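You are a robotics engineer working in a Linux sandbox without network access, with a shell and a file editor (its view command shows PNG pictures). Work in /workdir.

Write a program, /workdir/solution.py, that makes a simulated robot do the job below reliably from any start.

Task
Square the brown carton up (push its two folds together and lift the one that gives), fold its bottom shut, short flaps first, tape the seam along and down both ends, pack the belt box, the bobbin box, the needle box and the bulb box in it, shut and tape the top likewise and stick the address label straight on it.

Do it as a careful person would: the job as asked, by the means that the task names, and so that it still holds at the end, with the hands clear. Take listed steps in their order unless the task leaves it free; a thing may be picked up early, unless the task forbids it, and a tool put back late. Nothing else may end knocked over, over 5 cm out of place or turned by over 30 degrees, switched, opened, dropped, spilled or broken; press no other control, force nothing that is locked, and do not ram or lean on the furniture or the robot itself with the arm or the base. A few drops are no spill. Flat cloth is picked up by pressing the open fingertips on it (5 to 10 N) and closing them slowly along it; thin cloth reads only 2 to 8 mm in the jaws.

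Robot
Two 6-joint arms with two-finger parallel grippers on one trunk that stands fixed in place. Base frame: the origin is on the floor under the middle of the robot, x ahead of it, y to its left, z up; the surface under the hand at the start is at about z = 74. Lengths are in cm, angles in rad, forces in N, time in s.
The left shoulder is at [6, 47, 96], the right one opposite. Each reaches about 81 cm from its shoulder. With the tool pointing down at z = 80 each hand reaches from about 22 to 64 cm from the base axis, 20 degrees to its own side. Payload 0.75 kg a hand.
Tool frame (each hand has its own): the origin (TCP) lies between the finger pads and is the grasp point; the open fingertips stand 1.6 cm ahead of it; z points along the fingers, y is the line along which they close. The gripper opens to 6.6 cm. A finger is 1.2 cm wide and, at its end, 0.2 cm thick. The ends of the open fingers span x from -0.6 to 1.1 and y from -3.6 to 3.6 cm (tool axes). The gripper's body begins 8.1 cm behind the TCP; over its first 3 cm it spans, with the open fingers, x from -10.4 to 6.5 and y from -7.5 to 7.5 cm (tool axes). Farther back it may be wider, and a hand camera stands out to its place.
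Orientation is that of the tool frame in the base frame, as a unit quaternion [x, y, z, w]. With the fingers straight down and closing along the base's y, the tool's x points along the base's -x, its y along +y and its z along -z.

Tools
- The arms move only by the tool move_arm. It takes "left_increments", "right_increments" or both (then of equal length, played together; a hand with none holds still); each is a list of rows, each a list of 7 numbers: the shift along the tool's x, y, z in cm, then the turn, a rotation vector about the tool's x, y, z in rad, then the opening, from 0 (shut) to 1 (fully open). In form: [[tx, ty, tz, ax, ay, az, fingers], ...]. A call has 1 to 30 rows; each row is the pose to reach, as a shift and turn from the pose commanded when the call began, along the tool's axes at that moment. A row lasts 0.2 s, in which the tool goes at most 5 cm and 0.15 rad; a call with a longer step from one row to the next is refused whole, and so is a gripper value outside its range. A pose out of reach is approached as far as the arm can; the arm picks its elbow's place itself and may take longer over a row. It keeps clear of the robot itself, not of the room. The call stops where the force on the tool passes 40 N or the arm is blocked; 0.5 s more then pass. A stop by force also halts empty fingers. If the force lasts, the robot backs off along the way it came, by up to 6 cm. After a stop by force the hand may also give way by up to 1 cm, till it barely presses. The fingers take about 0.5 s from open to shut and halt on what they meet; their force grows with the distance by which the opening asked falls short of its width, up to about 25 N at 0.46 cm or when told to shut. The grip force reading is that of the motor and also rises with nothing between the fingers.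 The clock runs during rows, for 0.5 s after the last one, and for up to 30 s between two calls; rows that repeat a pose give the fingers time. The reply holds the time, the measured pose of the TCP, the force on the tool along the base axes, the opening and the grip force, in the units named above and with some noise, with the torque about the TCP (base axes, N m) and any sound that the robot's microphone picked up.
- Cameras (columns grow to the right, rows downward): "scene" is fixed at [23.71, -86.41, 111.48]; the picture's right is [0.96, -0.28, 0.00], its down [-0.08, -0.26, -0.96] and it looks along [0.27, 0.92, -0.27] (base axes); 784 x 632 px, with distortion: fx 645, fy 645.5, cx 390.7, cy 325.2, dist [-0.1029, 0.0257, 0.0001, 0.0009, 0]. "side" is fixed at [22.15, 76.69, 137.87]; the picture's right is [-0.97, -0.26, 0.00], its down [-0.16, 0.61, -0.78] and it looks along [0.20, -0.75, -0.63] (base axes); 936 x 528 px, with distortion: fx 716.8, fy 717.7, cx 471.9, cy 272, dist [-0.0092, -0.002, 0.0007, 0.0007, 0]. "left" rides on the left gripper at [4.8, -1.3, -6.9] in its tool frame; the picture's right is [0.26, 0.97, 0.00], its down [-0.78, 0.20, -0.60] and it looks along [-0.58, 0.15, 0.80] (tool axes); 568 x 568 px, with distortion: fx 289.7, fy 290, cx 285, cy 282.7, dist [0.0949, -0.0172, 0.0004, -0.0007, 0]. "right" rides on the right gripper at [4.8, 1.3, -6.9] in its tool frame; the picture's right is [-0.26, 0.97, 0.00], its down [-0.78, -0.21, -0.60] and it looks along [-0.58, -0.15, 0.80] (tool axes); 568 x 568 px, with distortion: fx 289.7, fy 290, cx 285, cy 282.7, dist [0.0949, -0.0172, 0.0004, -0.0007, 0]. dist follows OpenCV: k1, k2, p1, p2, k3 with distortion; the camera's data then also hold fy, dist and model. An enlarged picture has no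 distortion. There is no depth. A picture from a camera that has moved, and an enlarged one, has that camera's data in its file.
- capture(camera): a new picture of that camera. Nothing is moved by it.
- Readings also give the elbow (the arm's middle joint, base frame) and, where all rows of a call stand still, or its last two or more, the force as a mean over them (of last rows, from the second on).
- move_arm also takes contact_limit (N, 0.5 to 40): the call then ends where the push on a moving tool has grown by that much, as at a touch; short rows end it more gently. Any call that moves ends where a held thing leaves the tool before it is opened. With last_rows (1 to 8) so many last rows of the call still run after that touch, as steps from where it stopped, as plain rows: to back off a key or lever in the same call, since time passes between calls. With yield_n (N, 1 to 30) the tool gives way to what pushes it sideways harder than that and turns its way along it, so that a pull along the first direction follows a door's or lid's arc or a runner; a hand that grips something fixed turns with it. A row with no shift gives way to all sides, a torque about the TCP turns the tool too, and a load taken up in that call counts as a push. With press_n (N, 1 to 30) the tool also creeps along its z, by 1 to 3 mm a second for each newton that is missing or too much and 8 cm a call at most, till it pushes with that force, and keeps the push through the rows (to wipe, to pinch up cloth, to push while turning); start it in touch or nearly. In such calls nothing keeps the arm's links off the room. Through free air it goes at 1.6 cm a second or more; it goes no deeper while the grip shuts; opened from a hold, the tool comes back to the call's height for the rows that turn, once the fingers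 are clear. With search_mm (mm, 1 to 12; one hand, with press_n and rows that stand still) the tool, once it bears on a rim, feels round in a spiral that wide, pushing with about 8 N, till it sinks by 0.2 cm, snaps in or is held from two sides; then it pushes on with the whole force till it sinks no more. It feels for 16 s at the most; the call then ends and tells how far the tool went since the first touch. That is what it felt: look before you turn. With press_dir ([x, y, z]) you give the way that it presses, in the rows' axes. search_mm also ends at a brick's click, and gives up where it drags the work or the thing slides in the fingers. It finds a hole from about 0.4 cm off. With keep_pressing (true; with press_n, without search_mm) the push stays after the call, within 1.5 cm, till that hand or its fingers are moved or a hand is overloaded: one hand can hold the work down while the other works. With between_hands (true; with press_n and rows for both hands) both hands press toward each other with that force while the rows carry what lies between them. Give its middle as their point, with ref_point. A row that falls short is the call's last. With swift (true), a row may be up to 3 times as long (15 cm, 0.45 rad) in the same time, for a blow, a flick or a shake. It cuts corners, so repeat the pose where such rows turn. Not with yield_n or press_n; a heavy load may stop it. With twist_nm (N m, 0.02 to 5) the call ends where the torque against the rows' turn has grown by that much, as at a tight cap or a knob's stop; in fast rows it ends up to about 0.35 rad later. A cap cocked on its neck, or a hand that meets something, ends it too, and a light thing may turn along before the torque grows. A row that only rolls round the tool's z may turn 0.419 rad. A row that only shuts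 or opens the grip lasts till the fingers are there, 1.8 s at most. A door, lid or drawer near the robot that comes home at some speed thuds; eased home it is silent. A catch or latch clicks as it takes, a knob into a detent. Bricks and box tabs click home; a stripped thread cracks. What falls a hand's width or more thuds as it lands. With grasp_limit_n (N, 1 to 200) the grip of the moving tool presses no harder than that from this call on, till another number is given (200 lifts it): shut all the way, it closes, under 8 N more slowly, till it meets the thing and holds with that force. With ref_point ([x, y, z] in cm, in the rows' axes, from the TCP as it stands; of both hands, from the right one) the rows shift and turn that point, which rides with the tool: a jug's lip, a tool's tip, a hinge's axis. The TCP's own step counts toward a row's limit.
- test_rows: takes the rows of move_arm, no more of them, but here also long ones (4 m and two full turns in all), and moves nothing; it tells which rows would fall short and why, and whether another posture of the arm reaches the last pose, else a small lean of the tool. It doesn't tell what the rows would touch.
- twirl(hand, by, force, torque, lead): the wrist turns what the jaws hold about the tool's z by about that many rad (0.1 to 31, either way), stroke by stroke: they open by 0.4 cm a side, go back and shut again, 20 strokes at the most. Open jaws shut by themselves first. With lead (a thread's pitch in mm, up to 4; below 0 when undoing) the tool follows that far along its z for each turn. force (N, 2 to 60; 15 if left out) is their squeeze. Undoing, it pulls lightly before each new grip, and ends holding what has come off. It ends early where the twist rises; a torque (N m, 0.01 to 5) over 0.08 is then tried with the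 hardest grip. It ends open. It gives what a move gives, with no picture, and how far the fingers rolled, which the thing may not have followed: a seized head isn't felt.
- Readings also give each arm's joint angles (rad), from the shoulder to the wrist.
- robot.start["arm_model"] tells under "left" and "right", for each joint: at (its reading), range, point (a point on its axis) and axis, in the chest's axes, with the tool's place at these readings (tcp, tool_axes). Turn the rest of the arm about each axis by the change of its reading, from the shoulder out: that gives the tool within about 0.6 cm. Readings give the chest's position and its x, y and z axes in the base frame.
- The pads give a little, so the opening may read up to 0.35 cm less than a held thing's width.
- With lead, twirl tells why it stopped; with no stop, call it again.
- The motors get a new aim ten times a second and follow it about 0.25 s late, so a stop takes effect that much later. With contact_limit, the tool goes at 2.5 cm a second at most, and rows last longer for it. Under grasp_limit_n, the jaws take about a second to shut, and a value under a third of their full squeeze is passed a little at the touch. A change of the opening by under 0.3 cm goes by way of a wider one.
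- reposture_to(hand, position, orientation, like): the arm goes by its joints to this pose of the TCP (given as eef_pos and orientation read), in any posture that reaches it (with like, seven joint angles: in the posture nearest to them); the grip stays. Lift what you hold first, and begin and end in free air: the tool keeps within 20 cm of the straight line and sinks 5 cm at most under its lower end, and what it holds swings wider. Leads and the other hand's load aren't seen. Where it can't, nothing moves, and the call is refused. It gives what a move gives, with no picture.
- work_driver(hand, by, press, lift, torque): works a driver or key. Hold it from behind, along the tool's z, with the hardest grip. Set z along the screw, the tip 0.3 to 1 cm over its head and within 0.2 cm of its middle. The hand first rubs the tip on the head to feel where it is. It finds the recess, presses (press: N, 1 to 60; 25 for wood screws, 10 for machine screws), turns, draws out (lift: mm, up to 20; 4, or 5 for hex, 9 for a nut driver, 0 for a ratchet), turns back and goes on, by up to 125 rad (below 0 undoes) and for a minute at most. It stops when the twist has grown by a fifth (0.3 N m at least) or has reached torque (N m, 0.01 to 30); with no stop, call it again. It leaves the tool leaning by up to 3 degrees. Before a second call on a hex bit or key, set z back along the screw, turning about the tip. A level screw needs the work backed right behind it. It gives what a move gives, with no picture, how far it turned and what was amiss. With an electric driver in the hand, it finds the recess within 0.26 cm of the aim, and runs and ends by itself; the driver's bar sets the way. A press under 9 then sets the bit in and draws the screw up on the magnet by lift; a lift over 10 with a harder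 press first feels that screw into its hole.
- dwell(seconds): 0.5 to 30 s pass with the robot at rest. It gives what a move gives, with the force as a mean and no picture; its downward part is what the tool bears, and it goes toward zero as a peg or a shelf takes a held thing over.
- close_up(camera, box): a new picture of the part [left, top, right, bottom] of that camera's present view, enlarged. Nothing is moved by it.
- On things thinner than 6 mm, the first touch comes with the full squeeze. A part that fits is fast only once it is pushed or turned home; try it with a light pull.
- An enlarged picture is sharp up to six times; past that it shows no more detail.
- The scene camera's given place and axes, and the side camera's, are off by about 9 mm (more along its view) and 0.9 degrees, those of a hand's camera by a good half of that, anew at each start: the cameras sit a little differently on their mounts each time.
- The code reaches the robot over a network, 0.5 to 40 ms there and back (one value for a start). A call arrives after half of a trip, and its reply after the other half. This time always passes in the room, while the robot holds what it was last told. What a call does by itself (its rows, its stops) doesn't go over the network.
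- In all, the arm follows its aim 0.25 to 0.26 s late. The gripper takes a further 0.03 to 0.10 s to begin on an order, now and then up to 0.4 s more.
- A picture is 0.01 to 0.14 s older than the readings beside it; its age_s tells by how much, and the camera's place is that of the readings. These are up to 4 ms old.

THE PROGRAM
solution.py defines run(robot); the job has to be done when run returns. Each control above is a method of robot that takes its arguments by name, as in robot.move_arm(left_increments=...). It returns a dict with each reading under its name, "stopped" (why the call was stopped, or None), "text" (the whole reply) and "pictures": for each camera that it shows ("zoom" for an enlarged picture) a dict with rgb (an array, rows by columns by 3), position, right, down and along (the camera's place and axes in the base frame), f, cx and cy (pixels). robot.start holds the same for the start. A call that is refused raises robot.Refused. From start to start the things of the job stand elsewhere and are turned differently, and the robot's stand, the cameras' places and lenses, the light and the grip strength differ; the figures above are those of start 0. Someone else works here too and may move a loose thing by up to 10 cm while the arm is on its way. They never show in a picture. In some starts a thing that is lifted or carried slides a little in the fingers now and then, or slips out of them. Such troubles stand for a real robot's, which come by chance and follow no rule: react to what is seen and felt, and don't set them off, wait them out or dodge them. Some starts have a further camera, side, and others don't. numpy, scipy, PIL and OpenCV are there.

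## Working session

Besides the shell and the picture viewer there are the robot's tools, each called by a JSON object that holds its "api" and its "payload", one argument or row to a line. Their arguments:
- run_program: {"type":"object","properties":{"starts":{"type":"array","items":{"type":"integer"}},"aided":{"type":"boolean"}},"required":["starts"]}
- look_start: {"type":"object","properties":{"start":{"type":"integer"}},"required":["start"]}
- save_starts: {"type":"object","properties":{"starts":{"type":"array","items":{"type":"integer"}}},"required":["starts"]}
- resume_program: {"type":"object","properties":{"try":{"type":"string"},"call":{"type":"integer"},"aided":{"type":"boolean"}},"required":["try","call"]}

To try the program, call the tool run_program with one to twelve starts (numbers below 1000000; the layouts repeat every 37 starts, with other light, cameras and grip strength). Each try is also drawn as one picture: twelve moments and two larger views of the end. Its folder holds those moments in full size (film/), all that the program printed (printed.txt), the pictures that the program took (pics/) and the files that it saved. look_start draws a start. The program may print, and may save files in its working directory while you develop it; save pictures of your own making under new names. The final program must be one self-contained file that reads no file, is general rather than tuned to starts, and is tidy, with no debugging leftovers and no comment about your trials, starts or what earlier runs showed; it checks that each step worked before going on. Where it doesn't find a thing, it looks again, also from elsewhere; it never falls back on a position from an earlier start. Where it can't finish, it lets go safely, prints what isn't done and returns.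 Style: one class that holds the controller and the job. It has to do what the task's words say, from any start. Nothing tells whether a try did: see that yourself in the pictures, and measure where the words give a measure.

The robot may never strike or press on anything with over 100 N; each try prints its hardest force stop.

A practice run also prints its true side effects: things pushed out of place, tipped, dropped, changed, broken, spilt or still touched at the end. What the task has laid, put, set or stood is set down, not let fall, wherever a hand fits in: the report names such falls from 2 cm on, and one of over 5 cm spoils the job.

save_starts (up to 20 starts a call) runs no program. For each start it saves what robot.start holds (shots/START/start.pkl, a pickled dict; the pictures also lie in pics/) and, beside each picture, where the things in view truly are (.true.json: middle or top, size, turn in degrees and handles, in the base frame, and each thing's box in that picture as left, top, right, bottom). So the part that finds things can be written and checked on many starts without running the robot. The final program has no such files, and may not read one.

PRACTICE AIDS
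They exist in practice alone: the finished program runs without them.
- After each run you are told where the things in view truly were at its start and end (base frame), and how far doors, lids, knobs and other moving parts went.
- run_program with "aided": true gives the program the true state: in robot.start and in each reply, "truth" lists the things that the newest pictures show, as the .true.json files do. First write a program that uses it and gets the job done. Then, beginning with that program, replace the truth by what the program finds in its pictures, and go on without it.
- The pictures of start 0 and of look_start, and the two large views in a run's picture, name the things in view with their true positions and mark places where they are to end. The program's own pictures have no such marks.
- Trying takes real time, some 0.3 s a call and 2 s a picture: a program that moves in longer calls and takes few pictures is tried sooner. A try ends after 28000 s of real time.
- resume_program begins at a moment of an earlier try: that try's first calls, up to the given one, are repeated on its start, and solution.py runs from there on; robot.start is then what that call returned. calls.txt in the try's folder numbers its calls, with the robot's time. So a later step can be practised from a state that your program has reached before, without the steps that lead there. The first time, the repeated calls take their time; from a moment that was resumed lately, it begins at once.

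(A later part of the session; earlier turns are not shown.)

```bash
cd /workdir; cat lib/core.py
```

```text
import numpy as np
import cv2
from scipy.optimize import least_squares
from scipy.spatial.transform import Rotation

LEFT, RIGHT = HANDS = ("left", "right")
X, Y, Z = np.eye(3)
TABLE = 74.0
JOINTS = [0, 1, 3, 4, 5, 6]
UPPER_ARM, FOREARM, HAND_LENGTH, ELBOW_OFFSET = 30.594, 30.0, 19.975, 0.1974
TOOL_IN_WRIST = np.array([[0.0, 0, 1], [0, 1, 0], [-1, 0, 0]])
JOINT_FRICTION = np.array([4.0, 9.5, 8.5, 3.0, 3.0, 6.0]) / 1000
JOINT_SAG = np.array([0.0, 3.5, 2.8, 7.0, 0.7, -2.5]) / 1000
JOINT_STIFFNESS = np.array([70.0, 190, 160, 40, 55, 20])
TIP = 1.6
FULL_GAP = 6.6
FINGER_POINTS = 24
rad = np.radians


class Stuck(Exception):
    pass


def unit(v):
    v = np.asarray(v, float)
    return v / np.linalg.norm(v)


def rot(v):
    return Rotation.from_rotvec(v).as_matrix()


def rotvec(R):
    return Rotation.from_matrix(R).as_rotvec()


def pose(p, R=None):
    T = np.eye(4)
    T[:3, 3] = p
    if R is not None:
        T[:3, :3] = R
    return T


def inv(T):
    return pose(-T[:3, :3].T @ T[:3, 3], T[:3, :3].T)


def apply(T, points):
    return np.asarray(points, float) @ T[:3, :3].T + T[:3, 3]


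def shift(T, d):
    return pose(T[:3, 3] + d, T[:3, :3])


def turn_about(T, point, v):
    R = rot(v)
    return pose(point - R @ point, R) @ T


def axes(z, y):
    z = unit(z)
    y = unit(y - z * (z @ y))
    return np.c_[np.cross(y, z), y, z]


def blend(A, B, s):
    return pose(A[:3, 3] + (B[:3, 3] - A[:3, 3]) * s, A[:3, :3] @ rot(rotvec(A[:3, :3].T @ B[:3, :3]) * s))


def span(A, B, distance, angle):
    """How far two poses are apart, in units of a distance or an angle, whichever is more."""
    return max(np.linalg.norm(B[:3, 3] - A[:3, 3]) / distance, np.linalg.norm(rotvec(A[:3, :3].T @ B[:3, :3])) / angle)


def camera_pose(picture):
    return pose(picture["position"], Rotation.from_matrix(np.c_[picture["right"], picture["down"], picture["along"]]).as_matrix())


def tip(p, R, side=0.0):
    """The tool pose that has the fingertips' middle, or a point `side` cm off it along y, at p."""
    return pose(np.asarray(p, float) - TIP * R[:, 2] - side * R[:, 1], R)


def spin(axis, angles):
    """Rotation matrices about a coordinate axis, one for each angle."""
    R = np.zeros(np.shape(angles) + (3, 3))
    i, j = (axis + 1) % 3, (axis + 2) % 3
    R[..., axis, axis] = 1
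    R[..., i, i] = R[..., j, j] = np.cos(angles)
    R[..., j, i] = np.sin(angles)
    R[..., i, j] = -R[..., j, i]
    return R


def block(centre, size, R=None):
    return pose(centre, R), np.asarray(size, float) / 2


def grid(xs, ys, zs, radius=0.0):
    return [(x, y, z, radius) for x in xs for y in ys for z in zs]


def hand_spheres(opening):
    """Points with radii that outline the gripper, in the tool frame."""
    gap = opening * FULL_GAP / 2
    spheres = []
    for back in (0.0, 1.5, 3.0, 5.0, 6.7):
        wide, inner, outer = 0.6 + 0.32 * back, gap + 0.1 * back, gap + 0.2 + 0.38 * back
        spheres += grid((-wide, wide), (-outer, -inner, inner, outer), (TIP - back,))
    spheres += grid((-2.5, 1.5), np.linspace(-7.5, 7.5, 7), (-7.1, -9.9))
    spheres += grid((4.0, 6.2), (-2.4, 0.0, 2.4), (-6.7, -8.9))
    spheres += grid((-11.0, -8.5, -6.0), (-2.7, 0.0, 2.7), (-9.1, -13.7))
    spheres += grid((0.0,), (0.0,), (-12.0, -15.0, -18.0, -20.0), 3.4)
    return np.array(spheres)


def block_distances(points, solids):
    """How far points are from each of some blocks, along the first axis of the result."""
    T, half = (np.array(part) for part in zip(*solids))
    d = np.abs((points.reshape(-1, 3) - T[:, None, :3, 3]) @ T[:, :3, :3]) - half[:, None]
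    return (np.sqrt((np.maximum(d, 0) ** 2).sum(2)) + np.minimum(d.max(2), 0)).reshape(len(T), *points.shape[:-1])


class Arms:
    def __init__(self, robot):
        self.robot = robot
        self.last = robot.start
        chest = np.array(robot.start["chest position"])
        model = robot.start["arm_model"]
        self.shoulder = {h: chest + model[h]["point"][1] for h in HANDS}
        self.sense = {h: np.sign(model[h]["axis"][0][2]) for h in HANDS}
        self.limits = np.array(model[LEFT]["range"])[JOINTS] + [0.02, -0.02]
        self.limits[4] = 0.2, 2.0
        self.limits[2, 0] = 0.4
        self.offset = {h: np.zeros(6) for h in HANDS}
        self.opening = {h: 1.0 for h in HANDS}
        self.load = {h: np.zeros((0, 4)) for h in HANDS}
        self.commanded, self.aim, self.drift, self.bias = {}, {}, {}, {}
        for h in HANDS:
            self.resync(h)
        self.mount = {h: inv(self.commanded[h]) @ camera_pose(robot.start["pictures"][h]) for h in HANDS}
        self.solids = {"table": block([70, 0, TABLE - 5], [94, 300, 10]),
                       "platform": block([-10, 0, 73.5], [57, 130, 20])}
        self.rng = np.random.default_rng(0)

    # ---- kinematics

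    def chain(self, h, q):
        """Elbow, wrist, tool position and tool axes for joint angles q (any leading shape)."""
        q, s = np.asarray(q, float), self.sense[h]
        waist = spin(2, s * q[..., 0])
        elbow = self.shoulder[h] + UPPER_ARM * (waist @ spin(1, q[..., 1] + ELBOW_OFFSET))[..., 2]
        fore = waist @ spin(1, q[..., 1] + q[..., 2] - np.pi / 2)
        wrist = elbow + FOREARM * fore[..., 0]
        R = fore @ spin(0, s * q[..., 3]) @ spin(1, q[..., 4]) @ spin(0, s * q[..., 5]) @ TOOL_IN_WRIST
        return elbow, wrist, wrist + HAND_LENGTH * R[..., 2], R

    def fk(self, h, q):
        return pose(*self.chain(h, q)[2:])

    def ik(self, h, T):
        """The joint angles that put the tool at the poses T, with the wrist bent forward; NaN where it is too far."""
        s, T = self.sense[h], np.asarray(T)
        x, y, z = np.moveaxis(T[..., :3, 3] - HAND_LENGTH * T[..., :3, 2] - self.shoulder[h], -1, 0)
        d = np.sqrt(x * x + y * y + z * z)
        d = np.where((d > 12) & (d < UPPER_ARM + FOREARM - 0.2), d, np.nan)
        q0 = s * np.arctan2(y, x)
        upper = np.arctan2(np.hypot(x, y), z) - np.arccos((UPPER_ARM ** 2 + d * d - FOREARM ** 2) / (2 * UPPER_ARM * d))
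        bend = np.arccos((d * d - UPPER_ARM ** 2 - FOREARM ** 2) / (2 * UPPER_ARM * FOREARM))
        M = np.swapaxes(spin(2, s * q0) @ spin(1, upper + bend - np.pi / 2), -1, -2) @ T[..., :3, :3] @ TOOL_IN_WRIST.T
        Q = np.stack([q0, upper - ELBOW_OFFSET, bend + ELBOW_OFFSET, s * np.arctan2(M[..., 1, 0], -M[..., 2, 0]),
                      np.arccos(np.clip(M[..., 0, 0], -1, 1)), s * np.arctan2(M[..., 0, 1], M[..., 0, 2])], -1)
        return (Q - self.offset[h] + np.pi) % (2 * np.pi) - np.pi + self.offset[h]

    def leeway(self, h, Q):
        """How far joint angles stay from their limits and from the stretched arm; negative if they are out of reach."""
        Q = Q - self.offset[h]
        return np.nan_to_num(np.minimum(Q - self.limits[:, 0], self.limits[:, 1] - Q).min(-1), nan=-1.0)

    def postures(self, h, T):
        q = self.ik(h, T)
        return [q] if self.leeway(h, q) > 0 else []

    def follow(self, h, poses, q=None, jump=0.7):
        """Joint angles along closely spaced poses, starting from q; None if the arm cannot follow them."""
        Q = self.ik(h, poses)
        if self.leeway(h, Q).min() > 0 and np.abs(np.diff(Q, axis=0, prepend=[Q[0] if q is None else q])).max() <= jump:
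            return Q
        return None

    def loaded(self, h, T, force, point=(0, 0, TIP)):
        """The pose to aim at so that the soft arm, held at T by what it touches, pushes with this force at a tool point."""
        q = self.ik(h, T)
        if self.leeway(h, q) <= 0:
            raise Stuck(f"a pose is out of the {h} hand's reach")
        p, R = self.chain(h, q + np.r_[np.eye(6) * 1e-4, np.zeros((1, 6))])[2:]
        p = p + R @ np.array(point, float)
        return self.fk(h, q + (p[:6] - p[6]) / 1e-2 @ force / JOINT_STIFFNESS)

    def read_pose(self, h):
        return pose(self.last[h + "_eef_pos"], Rotation.from_quat(self.last[h + "_orientation"]).as_matrix())

    def joints(self, h):
        coarse, fine = np.array(self.last[h + "_joint angles"])[JOINTS], self.ik(h, self.read_pose(h))
        return (fine if np.abs(fine - coarse).max() < 0.03 else coarse) + self.offset[h]

    def at(self, h):
        return self.fk(h, self.joints(h))

    def goal(self, h):
        return self.fk(h, self.aim[h])

    def tip_at(self, h, side=0.0):
        return apply(self.at(h), [0, side, TIP])

    def gap(self, h):
        return self.last[h + "_finger_gap"]

    def resync(self, h):
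        self.commanded[h], self.aim[h] = self.read_pose(h), self.joints(h)
        self.drift[h], self.bias[h] = np.zeros(6), np.zeros(6)

    # ---- clearance

    def body(self, h, Q, opening=None, load=None):
        """Centres (poses x points x 3) and radii of the spheres that outline an arm and its load."""
        elbow, wrist, p, R = self.chain(h, np.atleast_2d(Q))
        spheres = np.r_[hand_spheres(self.opening[h] if opening is None else opening), self.load[h] if load is None else load]
        hand = p[:, None] + np.einsum("nij,kj->nki", R, spheres[:, :3])
        along = np.linspace(0, 0.85, 6)[None, :, None]
        arm = elbow[:, None] * (1 - along) + wrist[:, None] * along
        return np.concatenate([hand, arm], 1), np.r_[spheres[:, 3], np.full(6, 3.4)]

    def gaps(self, h, Q, ignore=(), opening=None, touch=(), solids=None, load=None):
        """The least distances to the solids and to the other arm, for each row of joint angles; the fingers may `touch` some."""
        points, radii = self.body(h, Q, opening, load)
        solids = {name: solid for name, solid in (solids or self.solids).items() if not name.startswith(ignore)}
        distances = block_distances(points, solids.values()) - radii
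        gaps = {name: d[:, FINGER_POINTS * name.startswith(touch):].min(1) for name, d in zip(solids, distances)}
        if "arm" not in ignore:
            there, sizes = self.body(HANDS[h == LEFT], self.aim[HANDS[h == LEFT]])
            d2 = (points ** 2).sum(2)[:, :, None] + (there ** 2).sum(2)[:, None] - 2 * points @ there.transpose(0, 2, 1)
            gaps["arm"] = (np.sqrt(np.maximum(d2, 0)) - radii[:, None] - sizes).min((1, 2)) - 1.0
        return gaps

    def clearance(self, h, Q, ignore=(), **options):
        return np.min(list(self.gaps(h, Q, ignore, **options).values()), 0)

    def rate(self, h, way, ignore=("arm",), **options):
        """How roomy a way through some poses is, in cm; nearness to the joints' limits counts like nearness to a solid."""
        Q = self.ik(h, way)
        leeway = self.leeway(h, Q).min()
        if leeway <= 0 or (len(Q) > 1 and np.abs(np.diff(Q, axis=0)).max() > 1.5):
            return -99.0
        return min(8 * leeway, self.clearance(h, Q, ignore, **options).min())

    def best(self, options, *ratings, enough=1.5):
        """The option whose worst rating is highest, and that rating; of those with enough, the first."""
        choice, highest = None, -np.inf
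        for option in options:
            worst = enough
            for rating in ratings:
                if worst > highest:
                    worst = min(worst, rating(option))
            if worst > highest:
                choice, highest = option, worst
            if highest >= enough:
                break
        return choice, highest

    def plan(self, h, target, margin=2.0, ignore=()):
        """A path by the joints from the present aim to the target angles that keeps clear of everything."""
        start = self.aim[h]
        weights = np.array([55, 55, 40, 18, 22, 12.0])
        ends = self.clearance(h, [start, target], ignore)

        def line(a, b):
            return np.linspace(a, b, int(np.linalg.norm((b - a) * weights) / 1.5) + 2)

        def free(a, b):
            Q = line(a, b)
            need = np.full(len(Q), margin)
            for end, gap in zip((start, target), ends):
                need = np.minimum(need, gap - 0.15 + 0.15 * np.linalg.norm((Q - end) * weights, axis=1))
            return np.all(self.clearance(h, Q, ignore) >= need)

        def raised(q):
            T, options = self.fk(h, q), [[]]
            for d in (Z * 6, -T[:3, 2] * 6 + Z * 2, Z * 14, -T[:3, 2] * 8 + Z * 12, Z * 24 - X * 4):
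                path = self.follow(h, [shift(T, d * s) for s in (0.25, 0.5, 0.75, 1)], q)
                if path is not None and free(q, path[-1]):
                    options.append([path[-1]])
            return options

        def length(nodes):
            return np.linalg.norm(np.diff(nodes, axis=0) * weights, axis=1).sum()

        if free(start, target):
            return [target]
        routes = [([start] + a, b + [target]) for a in raised(start) for b in raised(target)]
        for head, tail in sorted(routes, key=lambda r: length(r[0] + r[1])):
            if free(head[-1], tail[0]):
                return head[1:] + tail
        for attempt in range(400):
            head, tail = routes[self.rng.integers(len(routes))]
            via = (head[-1] + tail[0]) / 2 + self.rng.normal(size=6) * [0.3, 0.3, 0.3, 0.5, 0.5, 0.7] * (0.5 + attempt / 300)
            via = np.clip(via - [0, 0.2, 0, 0, 0, 0], *self.limits.T)
            if self.clearance(h, via, ignore)[0] > margin and free(head[-1], via) and free(via, tail[0]):
                return head[1:] + [via] + tail
        raise Stuck(f"no free way for the {h} hand")

    # ---- motion

    def call(self, name, **arguments):
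        reply = getattr(self.robot, name)(**arguments)
        if "left_eef_pos" in reply:
            self.last = reply
        return reply

    def motor_pose(self, h, q):
        """The pose to command so that the soft, rubbing joints come to the true angles q."""
        self.drift[h] = np.clip(self.drift[h] + (q - self.aim[h]) / 0.002, -1, 1)
        self.aim[h] = q
        return self.fk(h, q - self.offset[h] + JOINT_FRICTION * self.drift[h] - JOINT_SAG + self.bias[h])

    def play(self, paths, hold=0, **options):
        """Runs rows of true joint angles, for one hand or both; tells whether they ran to their end."""
        rows = [{h: self.commanded[h] for h in paths}]
        for i in range(max(len(Q) for Q in paths.values()) + hold):
            before, after = rows[-1], {h: self.motor_pose(h, Q[min(i, len(Q) - 1)]) for h, Q in paths.items()}
            parts = int(max(span(before[h], after[h], 4.9, 0.147) for h in paths)) + 1
            rows += [{h: blend(before[h], after[h], (k + 1) / parts) for h in paths} for k in range(parts)]
        for chunk in np.array_split(rows[1:], np.ceil((len(rows) - 1) / 30)):
            steps = {h: [inv(self.commanded[h]) @ row[h] for row in chunk] for h in paths}
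            reply = self.call("move_arm", **options, **{
                h + "_increments": [[*map(float, S[:3, 3]), *map(float, rotvec(S[:3, :3])), float(self.opening[h])] for S in steps[h]]
                for h in paths})
            self.commanded.update(chunk[-1])
            if reply["stopped"]:
                for h in paths:
                    self.resync(h)
                return False
        return True

    def settle(self, *hands, within=0.15):
        """Takes out what is left of the tracking error of hands that stand in free air."""
        for attempt in range(3):
            astray = [h for h in hands if span(self.at(h), self.goal(h), within, 0.02) > 1]
            if not astray:
                return
            for h in astray:
                error = np.clip(self.aim[h] - self.joints(h), -0.04, 0.04)
                moves = np.abs(error) > 0.0015
                self.bias[h] = self.bias[h] + error * moves * np.where(error * self.drift[h] < 0, 0.5, 1.0)
                self.drift[h] = np.where(moves, np.sign(error), self.drift[h])
            self.play({h: [self.aim[h]] for h in astray})

    def creep(self, h, *poses):
        """Goes on in short steps, each corrected by the tracking error of the one before."""
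        for T in poses:
            self.bias[h] = self.bias[h] + np.clip(self.aim[h] - self.joints(h), -0.02, 0.02)
            self.move(**{h: T}, speed=3)

    def move(self, left=None, right=None, speed=8.0, turn=0.6, hold=0, grip=None, **options):
        """Moves the tools on straight lines through true poses; lists for both hands keep in step."""
        ways = {h: list(way) if isinstance(way, list) else [way] for h, way in zip(HANDS, (left, right)) if way is not None}
        for h, opening in (grip or {}).items():
            self.opening[h] = opening
            ways.setdefault(h, [self.goal(h)])
        legs = max(len(way) for way in ways.values())
        ways = {h: [self.goal(h)] + way + way[-1:] * (legs - len(way)) for h, way in ways.items()}
        rows = np.max([[span(a, b, speed, turn) / 0.2 for a, b in zip(way, way[1:])] for way in ways.values()], 0)
        marks = np.r_[0, np.cumsum(rows + 1e-6)]
        times = np.interp(np.linspace(0, marks[-1], int(np.ceil(marks[-1])) + 1)[1:], marks, np.arange(legs + 1))
        for refinement in range(4):
            paths = {h: self.follow(h, [blend(way[i], way[i + 1], t - i) for t in times for i in [min(int(t), legs - 1)]], self.aim[h], 2.0)
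                     for h, way in ways.items()}
            if any(Q is None for Q in paths.values()):
                raise Stuck("a hand cannot follow its way")
            jumps = np.max([np.abs(np.diff(np.r_[[self.aim[h]], Q], axis=0)).max(1) for h, Q in paths.items()], 0) > 0.3
            if not jumps.any():
                break
            times = np.sort(np.r_[times, ((np.r_[0, times[:-1]] + times) / 2)[jumps]])
        else:
            raise Stuck("a hand's way twists its wrist")
        return self.play(paths, hold, **options)

    def travel(self, h, target, opening=None, margin=2.0, ignore=(), pace=1.0):
        """Goes through free air to a pose or to joint angles."""
        if np.shape(target) == (4, 4):
            options = self.postures(h, target)
            if not options:
                raise Stuck(f"a pose is out of the {h} hand's reach")
            target = min(options, key=lambda q: np.abs(q - self.aim[h]).sum())
        if opening is not None:
            self.opening[h] = opening
        nodes = [self.aim[h]] + self.plan(h, target, margin, ignore)
        self.bias[h] = self.bias[h] * 0.5
        Q = np.concatenate([np.linspace(a, b, 60) for a, b in zip(nodes, nodes[1:])])
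        p, R = self.chain(h, Q)[2:]
        turned = np.linalg.norm(rotvec(R[:-1].transpose(0, 2, 1) @ R[1:]), axis=1)
        cost = np.max([np.linalg.norm(np.diff(p, axis=0), axis=1) / 4.0, turned / 0.135, np.abs(np.diff(Q, axis=0)).max(1) / 0.2], 0)
        marks = np.r_[0, np.cumsum(cost / pace + 1e-9)]
        times = np.linspace(0, marks[-1], int(np.ceil(marks[-1])) + 1)[1:]
        if not self.play({h: np.array([np.interp(times, marks, column) for column in Q.T]).T}):
            raise Stuck(f"the {h} hand met something on its way")
```

```bash
cd /workdir; cat lib/see.py
```

```text
from core import *
from scipy.ndimage import binary_fill_holes, map_coordinates

SHORT, LONG = 0, 1
OWN = {LEFT: 1, RIGHT: -1}
HALF = np.array([11.17, 7.67])
HINGE = (4.7, 5.1)
FLAP, BOARD, SLOT = 7.5, 0.35, 0.75
FLAT = 2.0
LABEL, LABEL_HEIGHT = np.array([11.4, 7.6]), 81.5
GUN_HEIGHT = 76.9
TRAY_FLOOR = 74.4
# colour, size and place on the tray
BOXES = {"belt box": ("green", (11, 5, 3), (10, 0)), "bobbin box": ("blue", (9.5, 4.5, 2.8), (1.5, -0.5)),
         "needle box": ("red", (7, 4, 2.4), (-8.5, 4.25)), "bulb box": ("yellow", (6.8, 3.4, 3.4), (-8.5, -4.25))}
# the hue's middle and half width in degrees, and the least saturation
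COLOURS = {"brown": (31, 15, 0.28), "red": (0, 16, 0.42), "green": (145, 35, 0.25), "blue": (218, 22, 0.36), "yellow": (48, 10, 0.55)}
CUBE = np.array([(x, y, z) for x in (-1, 1) for y in (-1, 1) for z in (-1, 1)], float)
CUBE_EDGES = np.array([(i, j) for i in range(8) for j in range(i) if np.abs(CUBE[i] - CUBE[j]).sum() == 2])


def frame(xy, azimuth, z=0.0):
    return pose([xy[0], xy[1], z], rot(Z * rad(azimuth)))


def heading(T):
    return np.degrees(np.arctan2(T[1, 0], T[0, 0]))


def lean(azimuth, pitch, roll=0):
    """Tool axes that point toward an azimuth, pitch degrees below level; the housing is on top at roll 0."""
    return rot(Z * rad(azimuth)) @ rot(Y * rad(pitch + 90)) @ rot(Z * rad(roll))


def placed(T, solids):
    return {name: (T @ place, half) for name, (place, half) in solids.items()}


def corners(solids):
    return np.array([apply(T, CUBE * half) for T, half in solids.values()])


def disc(name, centre, radius, height):
    size = [2 * radius * np.cos(np.pi / 16), 2 * radius * np.sin(np.pi / 16), height]
    return {f"{name} {k}": block(centre, size, rot(Z * np.pi * k / 8)) for k in range(8)}


def carton_parts(upper=(0, 0), lower=0, skew=90):
    """Walls and flaps as blocks, about the sleeve's middle: x runs along the long walls and z toward the upper flaps.
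    upper holds the angles of the short and the long ones, or of all four; the lower ones are straight at 0 and shut at 90."""
    d, h = 7.5 * np.cos(rad(skew)), 7.5 * np.sin(rad(skew))
    ring = np.array([[11 + d, -h, 0], [11 - d, h, 0], [-11 - d, h, 0], [-11 + d, -h, 0]])
    parts = {}
    for i, (a, b) in enumerate(zip(ring, np.roll(ring, -1, 0))):
        kind, width = i % 2, np.linalg.norm(b - a)
        out = np.cross(b - a, Z) / width
        middle = (a + b + out * BOARD) / 2
        parts[f"carton wall {i}"] = block(middle, [width, BOARD, 2 * HINGE[kind]], axes(Z, out))
        for part, up, f in (("flap", Z, rad(upper[i % len(upper)])), ("foot", -Z, rad(lower))):
            along = up * np.cos(f) - out * np.sin(f)
            parts[f"carton {part} {i}"] = block(middle + up * HINGE[kind] + along * FLAP / 2, [width - SLOT, BOARD, FLAP],
                                                axes(along, out * np.cos(f) + up * np.sin(f)))
    return parts


def lying(skew):
    """The sleeve's frame where the carton lies on a long wall, from that wall's middle with x toward the top flaps."""
    return pose([0, -7.5 * np.cos(rad(skew)), TABLE + BOARD + 7.5 * np.sin(rad(skew))], np.c_[Y, Z, X])


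def lying_carton(skew=FLAT, tilt=0):
    """tilt lifts the whole carton about its left fold."""
    return placed(turn_about(lying(skew), np.array([0, 11, TABLE]), -X * rad(tilt)), carton_parts(skew=skew))


def standing_carton(skew=90, upper=(0, 0), lower=0):
    """About the sleeve's middle; below a skew of 90 the sharp corners are at +x, +y and opposite."""
    return carton_parts(upper, lower, 180 - skew)


def box_shape(name):
    size = BOXES[name][1]
    return {name: block([0, 0, TRAY_FLOOR + size[2] / 2 + 0.05], np.array(size) - 0.2)}


GUN_RED = {"gun handle": block([-9, 0, 0.15], [12.75, 1.8, 3]), **disc("gun core", [3.4, 2.65, 2.62], 3.71, 0.1)}
GUN_SOLIDS = {"gun handle": block([-9, 0, -0.5], [13, 2.4, 4.4]), **disc("gun roll", [3.4, 2.65, 0], 5.5, 5.8),
              "gun head": block([11.5, -1.4, 0], [7.5, 6.5, 5.8])}
FEEDER = {"feeder": block([2.4, 0, 77.7], [11, 11, 7.4])}
LABEL_SHAPE = {"label": block([0, 0, LABEL_HEIGHT], [*LABEL, 0.02])}


def project(view, points, T=None):
    T = view["pose"] if T is None else T
    p = (np.asarray(points, float) - T[:3, 3]) @ T[:3, :3]
    return p[..., :2] / np.maximum(p[..., 2:], 0.5) * view["focal"] + view["centre"]


def silhouette(view, bodies, T=None):
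    """The mask that convex bodies, given by their corners, cover in a view."""
    mask = np.zeros(view["rgb"].shape[:2], np.uint8)
    for body in bodies:
        outline = np.round(np.clip(project(view, body, T), -3e4, 3e4) * 16).astype(np.int32)
        cv2.fillConvexPoly(mask, cv2.convexHull(outline), 1, shift=4)
    return mask


def sample(image, uv, outside=0.0, order=1):
    return map_coordinates(image, [uv[..., 1], uv[..., 0]], order=order, cval=outside, output=np.float32)


def colour_map(view, colour):
    """How much each pixel looks like a colour, from 0 to 1."""
    if colour not in view:
        rgb = cv2.GaussianBlur(view["rgb"].astype(np.float32) / view["grey"], (0, 0), 0.8)
        hue, saturation, value = cv2.split(cv2.cvtColor(rgb, cv2.COLOR_RGB2HSV))
        if colour == "white":
            likeness = np.clip((rgb.min(2) - 0.7) / 0.6, 0, 1)
        elif colour == "black":
            likeness = np.clip((0.6 - value) / 0.2, 0, 1) * (saturation * value < 0.12)
        else:
            middle, width, least = COLOURS[colour]
            likeness = (np.clip((width - np.abs((hue - middle + 180) % 360 - 180)) / 6 + 0.5, 0, 1)
                        * np.clip((saturation * value / (value + 0.04) - least) / 0.2 + 0.5, 0, 1))
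        if colour != "brown":
            solid = binary_fill_holes(cv2.morphologyEx(likeness, cv2.MORPH_CLOSE, np.ones((3, 3))) > 0.7)
            likeness = np.maximum(likeness, cv2.erode(solid.astype(np.uint8), np.ones((3, 3))))
        view[colour] = (likeness * ~view["hidden"]).astype(np.float32)
    return view[colour]


def outline_matches(view, bodies, colour, reach, T=None):
    """Points on the outline of blocks, as edge and share along it, with the nearest border of the colour and its normal."""
    ends = project(view, bodies, T)[:, CUBE_EDGES].reshape(-1, 2, 2)
    lengths = np.linalg.norm(ends[:, 1] - ends[:, 0], axis=1)
    counts = np.minimum((lengths + 3) // 7, 30).astype(int)
    edge = np.repeat(np.arange(len(ends)), counts)
    share = (np.arange(len(edge)) - np.repeat(np.cumsum(counts) - counts, counts) + 0.5) / counts[edge]
    along = (ends[:, 1] - ends[:, 0])[edge]
    uv, normal = ends[edge, 0] + along * share[:, None], along[:, ::-1] * [1, -1] / lengths[edge, None]
    mask = cv2.morphologyEx(silhouette(view, bodies, T), cv2.MORPH_CLOSE, np.ones((7, 7), np.uint8))
    side = sample(mask, uv - normal * 1.6, 1, 0) - sample(mask, uv + normal * 1.6, 1, 0)
    keep = (side != 0) & (sample(view["hidden"], uv, 1, 0) == 0)
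    edge, share, uv, normal = edge[keep], share[keep], uv[keep], normal[keep] * side[keep, None]
    steps = np.arange(-reach - 2, reach + 2.1, 0.5)
    rays = uv[:, None] + normal[:, None] * steps[:, None]
    profile, blind = sample(colour_map(view, colour), rays), sample(view["hidden"], rays, 1, 0)
    fall = (profile[:, :-8] - profile[:, 8:]) * (1 - np.maximum(blind[:, :-8], blind[:, 8:]))
    best = (fall * (1 - 0.3 * np.abs(steps[4:-4]) / reach)).argmax(1)
    near = np.maximum(fall - 0.2, 0) * (np.abs(np.arange(fall.shape[1]) - best[:, None]) <= 6)
    found = fall[np.arange(len(best)), best] > 0.4
    border = uv + normal * (near @ steps[4:-4] / (near.sum(1) + 1e-9))[:, None]
    return edge[found], share[found], border[found], normal[found], len(found)


def fit_outline(views, shape, guess, spread, colour, cameras=None, reaches=(30, 16, 8, 4)):
    """Adjusts numbers till the outline of shape(numbers) lies on the colour's border in all views.
    Gives the numbers and, for each view, how many outline points agree and how many were in sight."""
    x = guess = np.array(guess, float)
    cameras = cameras or (lambda x: [view["pose"] for view in views])
    for reach in reaches:
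        bodies = corners(shape(x))
        matches = [outline_matches(view, bodies, colour, reach, T) for view, T in zip(views, cameras(x))]

        def misses(x):
            ends = corners(shape(x))[:, CUBE_EDGES].reshape(-1, 2, 3)
            return [((project(view, ends[edge, 0] + (ends[edge, 1] - ends[edge, 0]) * share[:, None], T) - border) * normal).sum(1)
                    for view, T, (edge, share, border, normal, _) in zip(views, cameras(x), matches)]

        miss = np.concatenate(misses(x))
        slope = np.array([(np.concatenate(misses(x + d)) - miss) / 1e-3 for d in np.diag(spread) * 1e-3]).T
        step, scale = np.zeros(len(x)), reach / 4
        for attempt in range(8):
            weight = 1 / (1 + ((miss + slope @ step) / (scale * max(4 - attempt, 1))) ** 2) / (3 * scale) ** 2
            step = -np.linalg.solve((slope.T * weight) @ slope + np.eye(len(x)), (slope.T * weight) @ miss + (x - guess) / spread)
        x = x + step * spread
    return x, np.array([((np.abs(miss) < 3.5).sum(), match[4]) for miss, match in zip(misses(x), matches)])


def likely_places(views, solids, colour, guess, leeway, count=3):
    """The places (x, y, azimuth) within a leeway of the guess where a shape covers most of the colour."""
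    bodies = corners(solids)
    middles = bodies.mean(1, keepdims=True)
    points = np.concatenate([middles + (bodies - middles) * s for s in (0.45, 0.85)], 1).reshape(-1, 3)
    points = np.unique(points.round(), axis=0) if len(points) > 100 else points
    size = np.ptp(points[:, :2], axis=0).max()
    steps = np.array([size / 16 + 0.4, size / 16 + 0.4, 4 + 80 / size])
    places = np.stack(np.meshgrid(*[g + np.arange(-(r // d), r // d + 1) * d for g, r, d in zip(guess, leeway, steps)]), -1).reshape(-1, 3)
    spots = points @ spin(2, -rad(places[:, 2])) + (places * [1, 1, 0])[:, None]
    scores = sum(sample((colour_map(view, colour) - 0.5) * ~view["hidden"], project(view, spots), 0, 0).sum(1) for view in views)
    best = []
    for place in places[np.argsort(-scores)[:400]]:
        if len(best) < count and all(np.abs((place - other) / steps).max() > 2.5 for other in best):
            best.append(place)
    return best


def locate(views, shape, colour, guess, leeway, least=0.55):
    """Where a thing stands on the table: x, y, azimuth and the further numbers that its shape takes; None if it is not seen."""
    def solids(x):
        return placed(frame(x[:2], x[2]), shape(*x[3:]))

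    fits = [fit_outline(views, solids, [*place, *guess[3:]], [2, 2, 8, *leeway[3:]], colour, reaches=(40, 24, 14, 8, 5))
            for place in likely_places(views, shape(*guess[3:]), colour, guess[:3], leeway[:3])]
    x, tally = max(fits, key=lambda fit: fit[1].sum(0) @ [2, -1])
    agree, seen = tally.sum(0)
    TRACE.append((colour, x, tally))
    return x if agree > max(least * seen, 12) else None


TRACE = []


class Eyes(Arms):
    def __init__(self, robot):
        super().__init__(robot)
        self.grey, self.places = {}, {}
        self.scene_error = np.eye(4)

    def develop(self, camera, picture):
        """A picture without distortion, with its camera's pose and the parts that the robot hides."""
        focal, centre = np.array([picture["f"], picture.get("fy", picture["f"])]), np.array([picture["cx"], picture["cy"]])
        lens = np.array([[focal[0], 0, centre[0]], [0, focal[1], centre[1]], [0, 0, 1]]), np.array(picture.get("dist", np.zeros(5)), float)
        view = {"camera": camera, "rgb": cv2.undistort(picture["rgb"], *lens), "focal": focal, "centre": centre}
        hidden = (cv2.undistort(np.full(picture["rgb"].shape[:2], 255, np.uint8), *lens) < 255).astype(np.uint8)
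        if camera in HANDS:
            view["joints"] = self.joints(camera) - self.offset[camera]
            view["pose"] = self.at(camera) @ self.mount[camera]
            points = hand_spheres(self.gap(camera) / FULL_GAP)[:40, :3]
            fingers = points[0::4].tolist() + points[1::4].tolist(), points[2::4].tolist() + points[3::4].tolist()
            hidden |= cv2.dilate(silhouette(view, fingers, self.mount[camera]), cv2.getStructuringElement(cv2.MORPH_ELLIPSE, (31, 31)))
        else:
            view["pose"] = self.scene_error @ camera_pose(picture)
        for h in set(HANDS) - {camera}:
            hand, (elbow, wrist) = self.body(h, self.joints(h))[0][0], self.chain(h, self.joints(h))[:2]
            limbs = [np.r_[a + CUBE * 3.2, b + CUBE * 3.2] for a, b in ((self.shoulder[h], elbow), (elbow, wrist), (wrist, hand[98]))]
            limbs += [np.concatenate([part + d for d in CUBE * 0.5]) for part in (hand[:40], hand[40:80], hand[80:98])]
            hidden |= silhouette(view, [limb for limb in limbs if apply(inv(view["pose"]), limb)[:, 2].min() > 1])
        view["hidden"] = cv2.dilate(hidden, np.ones((5, 5), np.uint8)) > 0
        if camera not in self.grey:
            spots = project(view, np.array(grid(np.arange(29, 62, 1.5), np.arange(-50, 45, 1.5), (TABLE,)))[:, :3]).round().astype(int)
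            spots = spots[sample(view["hidden"], spots, 1, 0) == 0]
            seen = view["rgb"][spots[:, 1], spots[:, 0]].astype(np.float32)
            seen = seen[(np.ptp(seen, axis=1) < 0.24 * seen.max(1)) & (seen.max(1) > 70)]
            if len(seen) > 40:
                self.grey[camera] = np.median(seen, 0)
        view["grey"] = self.grey.get(camera, np.full(3, 150, np.float32))
        return view

    def look(self, camera):
        return self.develop(camera, self.call("capture", camera=camera)["pictures"][camera])

    def vantages(self, h, target, distance, count=1500):
        """Free postures from which a hand's camera sees a point from about that far, beside its fingers."""
        pitch, azimuth, roll, tilt, reach = self.rng.uniform([35, 0, 0, 14, 0.85], [90, 360, 360, 24, 1.2], (count, 5)).T
        R = spin(2, rad(azimuth)) @ spin(1, rad(pitch + 90)) @ spin(2, rad(roll))
        eyes = np.tile(np.eye(4), (count, 1, 1))
        eyes[:, :3, 3], eyes[:, :3, :3] = target - R[:, :, 2] * (reach * distance)[:, None], R @ spin(0, -rad(tilt))
        Q = self.ik(h, eyes @ inv(self.mount[h]))
        Q = Q[self.leeway(h, Q) > 0.15]
        return Q[self.clearance(h, Q, opening=1) > 3] if len(Q) else Q

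    def look_from(self, h, target, distance=28, besides=()):
        """A picture of a point from the nearest vantage that is not close to one of the earlier views."""
        Q = self.vantages(h, np.asarray(target, float), distance)
        if not len(Q):
            return self.look("scene")
        eyes = np.array([apply(self.fk(h, q), self.mount[h][:3, 3]) for q in Q])
        crowding = sum(np.maximum(15 - np.linalg.norm(eyes - view["pose"][:3, 3], axis=1), 0) for view in besides)
        self.travel(h, Q[np.argmin(np.abs(Q - self.aim[h]).sum(1) + crowding)], opening=1)
        return self.look(h)

    def find(self, name, h, shape, colour, guess, leeway, views, least=0.55):
        """Locates a thing in the given views; where that fails, the hand looks for it from elsewhere."""
        views = list(views)
        for attempt in range(4):
            x = locate(views[-3:] if attempt else views, shape, colour, guess, leeway, least)
            if x is not None:
                self.places[name] = x
                return x
            leeway = [max(leeway[0], 12), max(leeway[1], 12), max(leeway[2], 30), *leeway[3:]]
            views += [self.look("scene"), self.look_from(h, [*guess[:2], TABLE + 4], 34, views)]
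        raise Stuck(f"the {name} was not found")

    def park(self, h):
        self.travel(h, tip([33, 36 * OWN[h], 103], lean(-25 * OWN[h], 70)), opening=1)

    def calibration_views(self, h, target, count=10):
        Q = self.vantages(h, target, 33, 4000)
        chosen, weights = [self.aim[h]], np.array([2, 2, 2, 1, 1, 0.6])
        for k in range(count):
            chosen.append(Q[np.argmax(np.min([np.linalg.norm((Q - q) * weights, axis=1) for q in chosen], 0))])
        views, chosen = [], chosen[1:]
        while chosen:
            self.travel(h, chosen.pop(int(np.argmin([np.abs(q - self.aim[h]).sum() for q in chosen]))))
            views.append(self.look(h))
        self.park(h)
        return views

    def calibrate(self):
        """Finds the joints' and the cameras' errors from many views of the flat carton, and gives those views."""
        scene = self.look("scene")
        rough = likely_places([scene], lying_carton(), "brown", (45, 0, 0), (14, 22, 25))[0]
        target = apply(frame(rough[:2], rough[2]), [0, -7.5, TABLE + 1])
        self.solids["unseen"] = block([52, 0, TABLE], [56, 150, 18])
        self.solids["card"] = block([rough[0] + 32, rough[1] + 5, TABLE], [32, 56, 56])
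        for h in HANDS:
            self.park(h)
        for attempt in range(3):
            before = self.look("scene")
            views = [view for h in HANDS for view in self.calibration_views(h, target)] + [self.look("scene")]

            def mounts(x):
                return {camera: T @ pose(e[:3], rot(e[3:])) for (camera, T), e in zip(given.items(), x[3:21].reshape(3, 6))}

            def cameras(x):
                mount, offset = mounts(x), dict(zip(HANDS, x[21:].reshape(2, 6)))
                return [self.fk(h, view["joints"] + offset[h]) @ mount[h] if h in HANDS else mount[h] for view in views for h in [view["camera"]]]

            given = {LEFT: self.mount[LEFT], RIGHT: self.mount[RIGHT], "scene": scene["pose"]}
            rough = likely_places(views, lying_carton(), "brown", rough, (13, 13, 15))[0]
            spread = np.r_[3, 3, 5, np.tile(np.r_[0.35, 0.35, 0.6, rad([0.5] * 3)], 2), 0.7, 0.7, 1.2, rad([0.9] * 3),
                           np.tile(rad([1.2, 1, 1, 2, 3, 3]), 2)]
            x, tally = fit_outline(views, lambda x: placed(frame(x[:2], x[2]), lying_carton()), np.r_[rough, np.zeros(30)], spread,
                                   "brown", cameras, (45, 30, 30, 16, 8, 4, 4))
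            TRACE.append(("calibration", x, tally))
            if np.mean(tally[:, 0] > 0.6 * tally[:, 1]) > 0.85:
                break
        else:
            raise Stuck("the flat carton could not be measured")
        for view, T in zip(views, cameras(x)):
            view["pose"] = T
        self.mount, self.offset = mounts(x), dict(zip(HANDS, x[21:].reshape(2, 6)))
        self.scene_error = self.mount.pop("scene") @ inv(given["scene"])
        for h in HANDS:
            self.aim[h] = self.aim[h] + self.offset[h]
        self.places["carton"] = np.r_[x[:3], FLAT]
        return views

    def forget(self, prefix):
        self.solids = {name: solid for name, solid in self.solids.items() if not name.startswith(prefix)}

    def note(self, prefix, T, solids):
        self.forget(prefix)
        self.solids.update(placed(T, solids))

    def find_box(self, name, views, guess, leeway):
        x = self.find(name, LEFT, lambda: box_shape(name), BOXES[name][0], guess, leeway, views)
        self.note(name, frame(x[:2], x[2]), box_shape(name))
        return frame(x[:2], x[2], TRAY_FLOOR + BOXES[name][1][2] / 2)

    def find_gun(self, views, guess, leeway):
        x = self.find("tape gun", RIGHT, lambda: placed(pose(Z * GUN_HEIGHT), GUN_RED), "red", guess, leeway, views)
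        G = frame(x[:2], x[2], GUN_HEIGHT)
        self.note("gun", G, GUN_SOLIDS)
        return G

    def find_label(self, views, guess, leeway):
        x = self.find("address label", RIGHT, lambda: LABEL_SHAPE, "white", guess, leeway, views)
        self.note("feeder", frame(x[:2], x[2]), {**FEEDER, "feeder's label": LABEL_SHAPE["label"]})
        return frame(x[:2], x[2], LABEL_HEIGHT)

    def survey(self):
        """Finds everything on the table and notes it as solids."""
        views = self.calibrate()
        x, y, azimuth = self.places["carton"][:3]
        self.solids["card"] = block([x + 34, y + 6, TABLE], [32, 44, 56])

        def sights(h, target):
            nearest = sorted((view for view in views if not sample(view["hidden"], project(view, [target]), 1, 0)[0]),
                             key=lambda view: np.linalg.norm(view["pose"][:3, 3] - target))
            return nearest[:3] + [self.look_from(h, target, 34), views[-1]]

        seen = sights(LEFT, np.array([x - 1, y + 27, TABLE + 3]))
        boxes = np.array([self.find_box(name, seen, (x - 1, y + 27, 0), (22, 16, 90))[:2, 3] for name in BOXES]) @ [1, 1j]
        places = np.array([place for _, _, place in BOXES.values()]) @ [1, 1j]
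        trays = [(boxes[i] - places[i] * turn / abs(turn), turn / abs(turn))
                 for i in range(4) for j in range(i) for turn in [(boxes[i] - boxes[j]) / (places[i] - places[j])]]
        centre, turn = min(trays, key=lambda tray: np.abs(tray[0] + tray[1] * places - boxes).sum())
        self.solids["tray"] = block([centre.real, centre.imag, TABLE], [30.5, 20.5, 2.6], rot(Z * np.angle(turn)))
        self.park(LEFT)
        self.find_gun(sights(RIGHT, np.array([x - 2, y - 42, TABLE + 3])), (x - 2, y - 44, 0), (14, 16, 40))
        self.find_label(sights(RIGHT, np.array([x + 21, y - 27, LABEL_HEIGHT])), (x + 21, y - 27, 0), (12, 14, 35))
        self.forget("unseen")
        self.note("carton", frame((x, y), azimuth), lying_carton())
```

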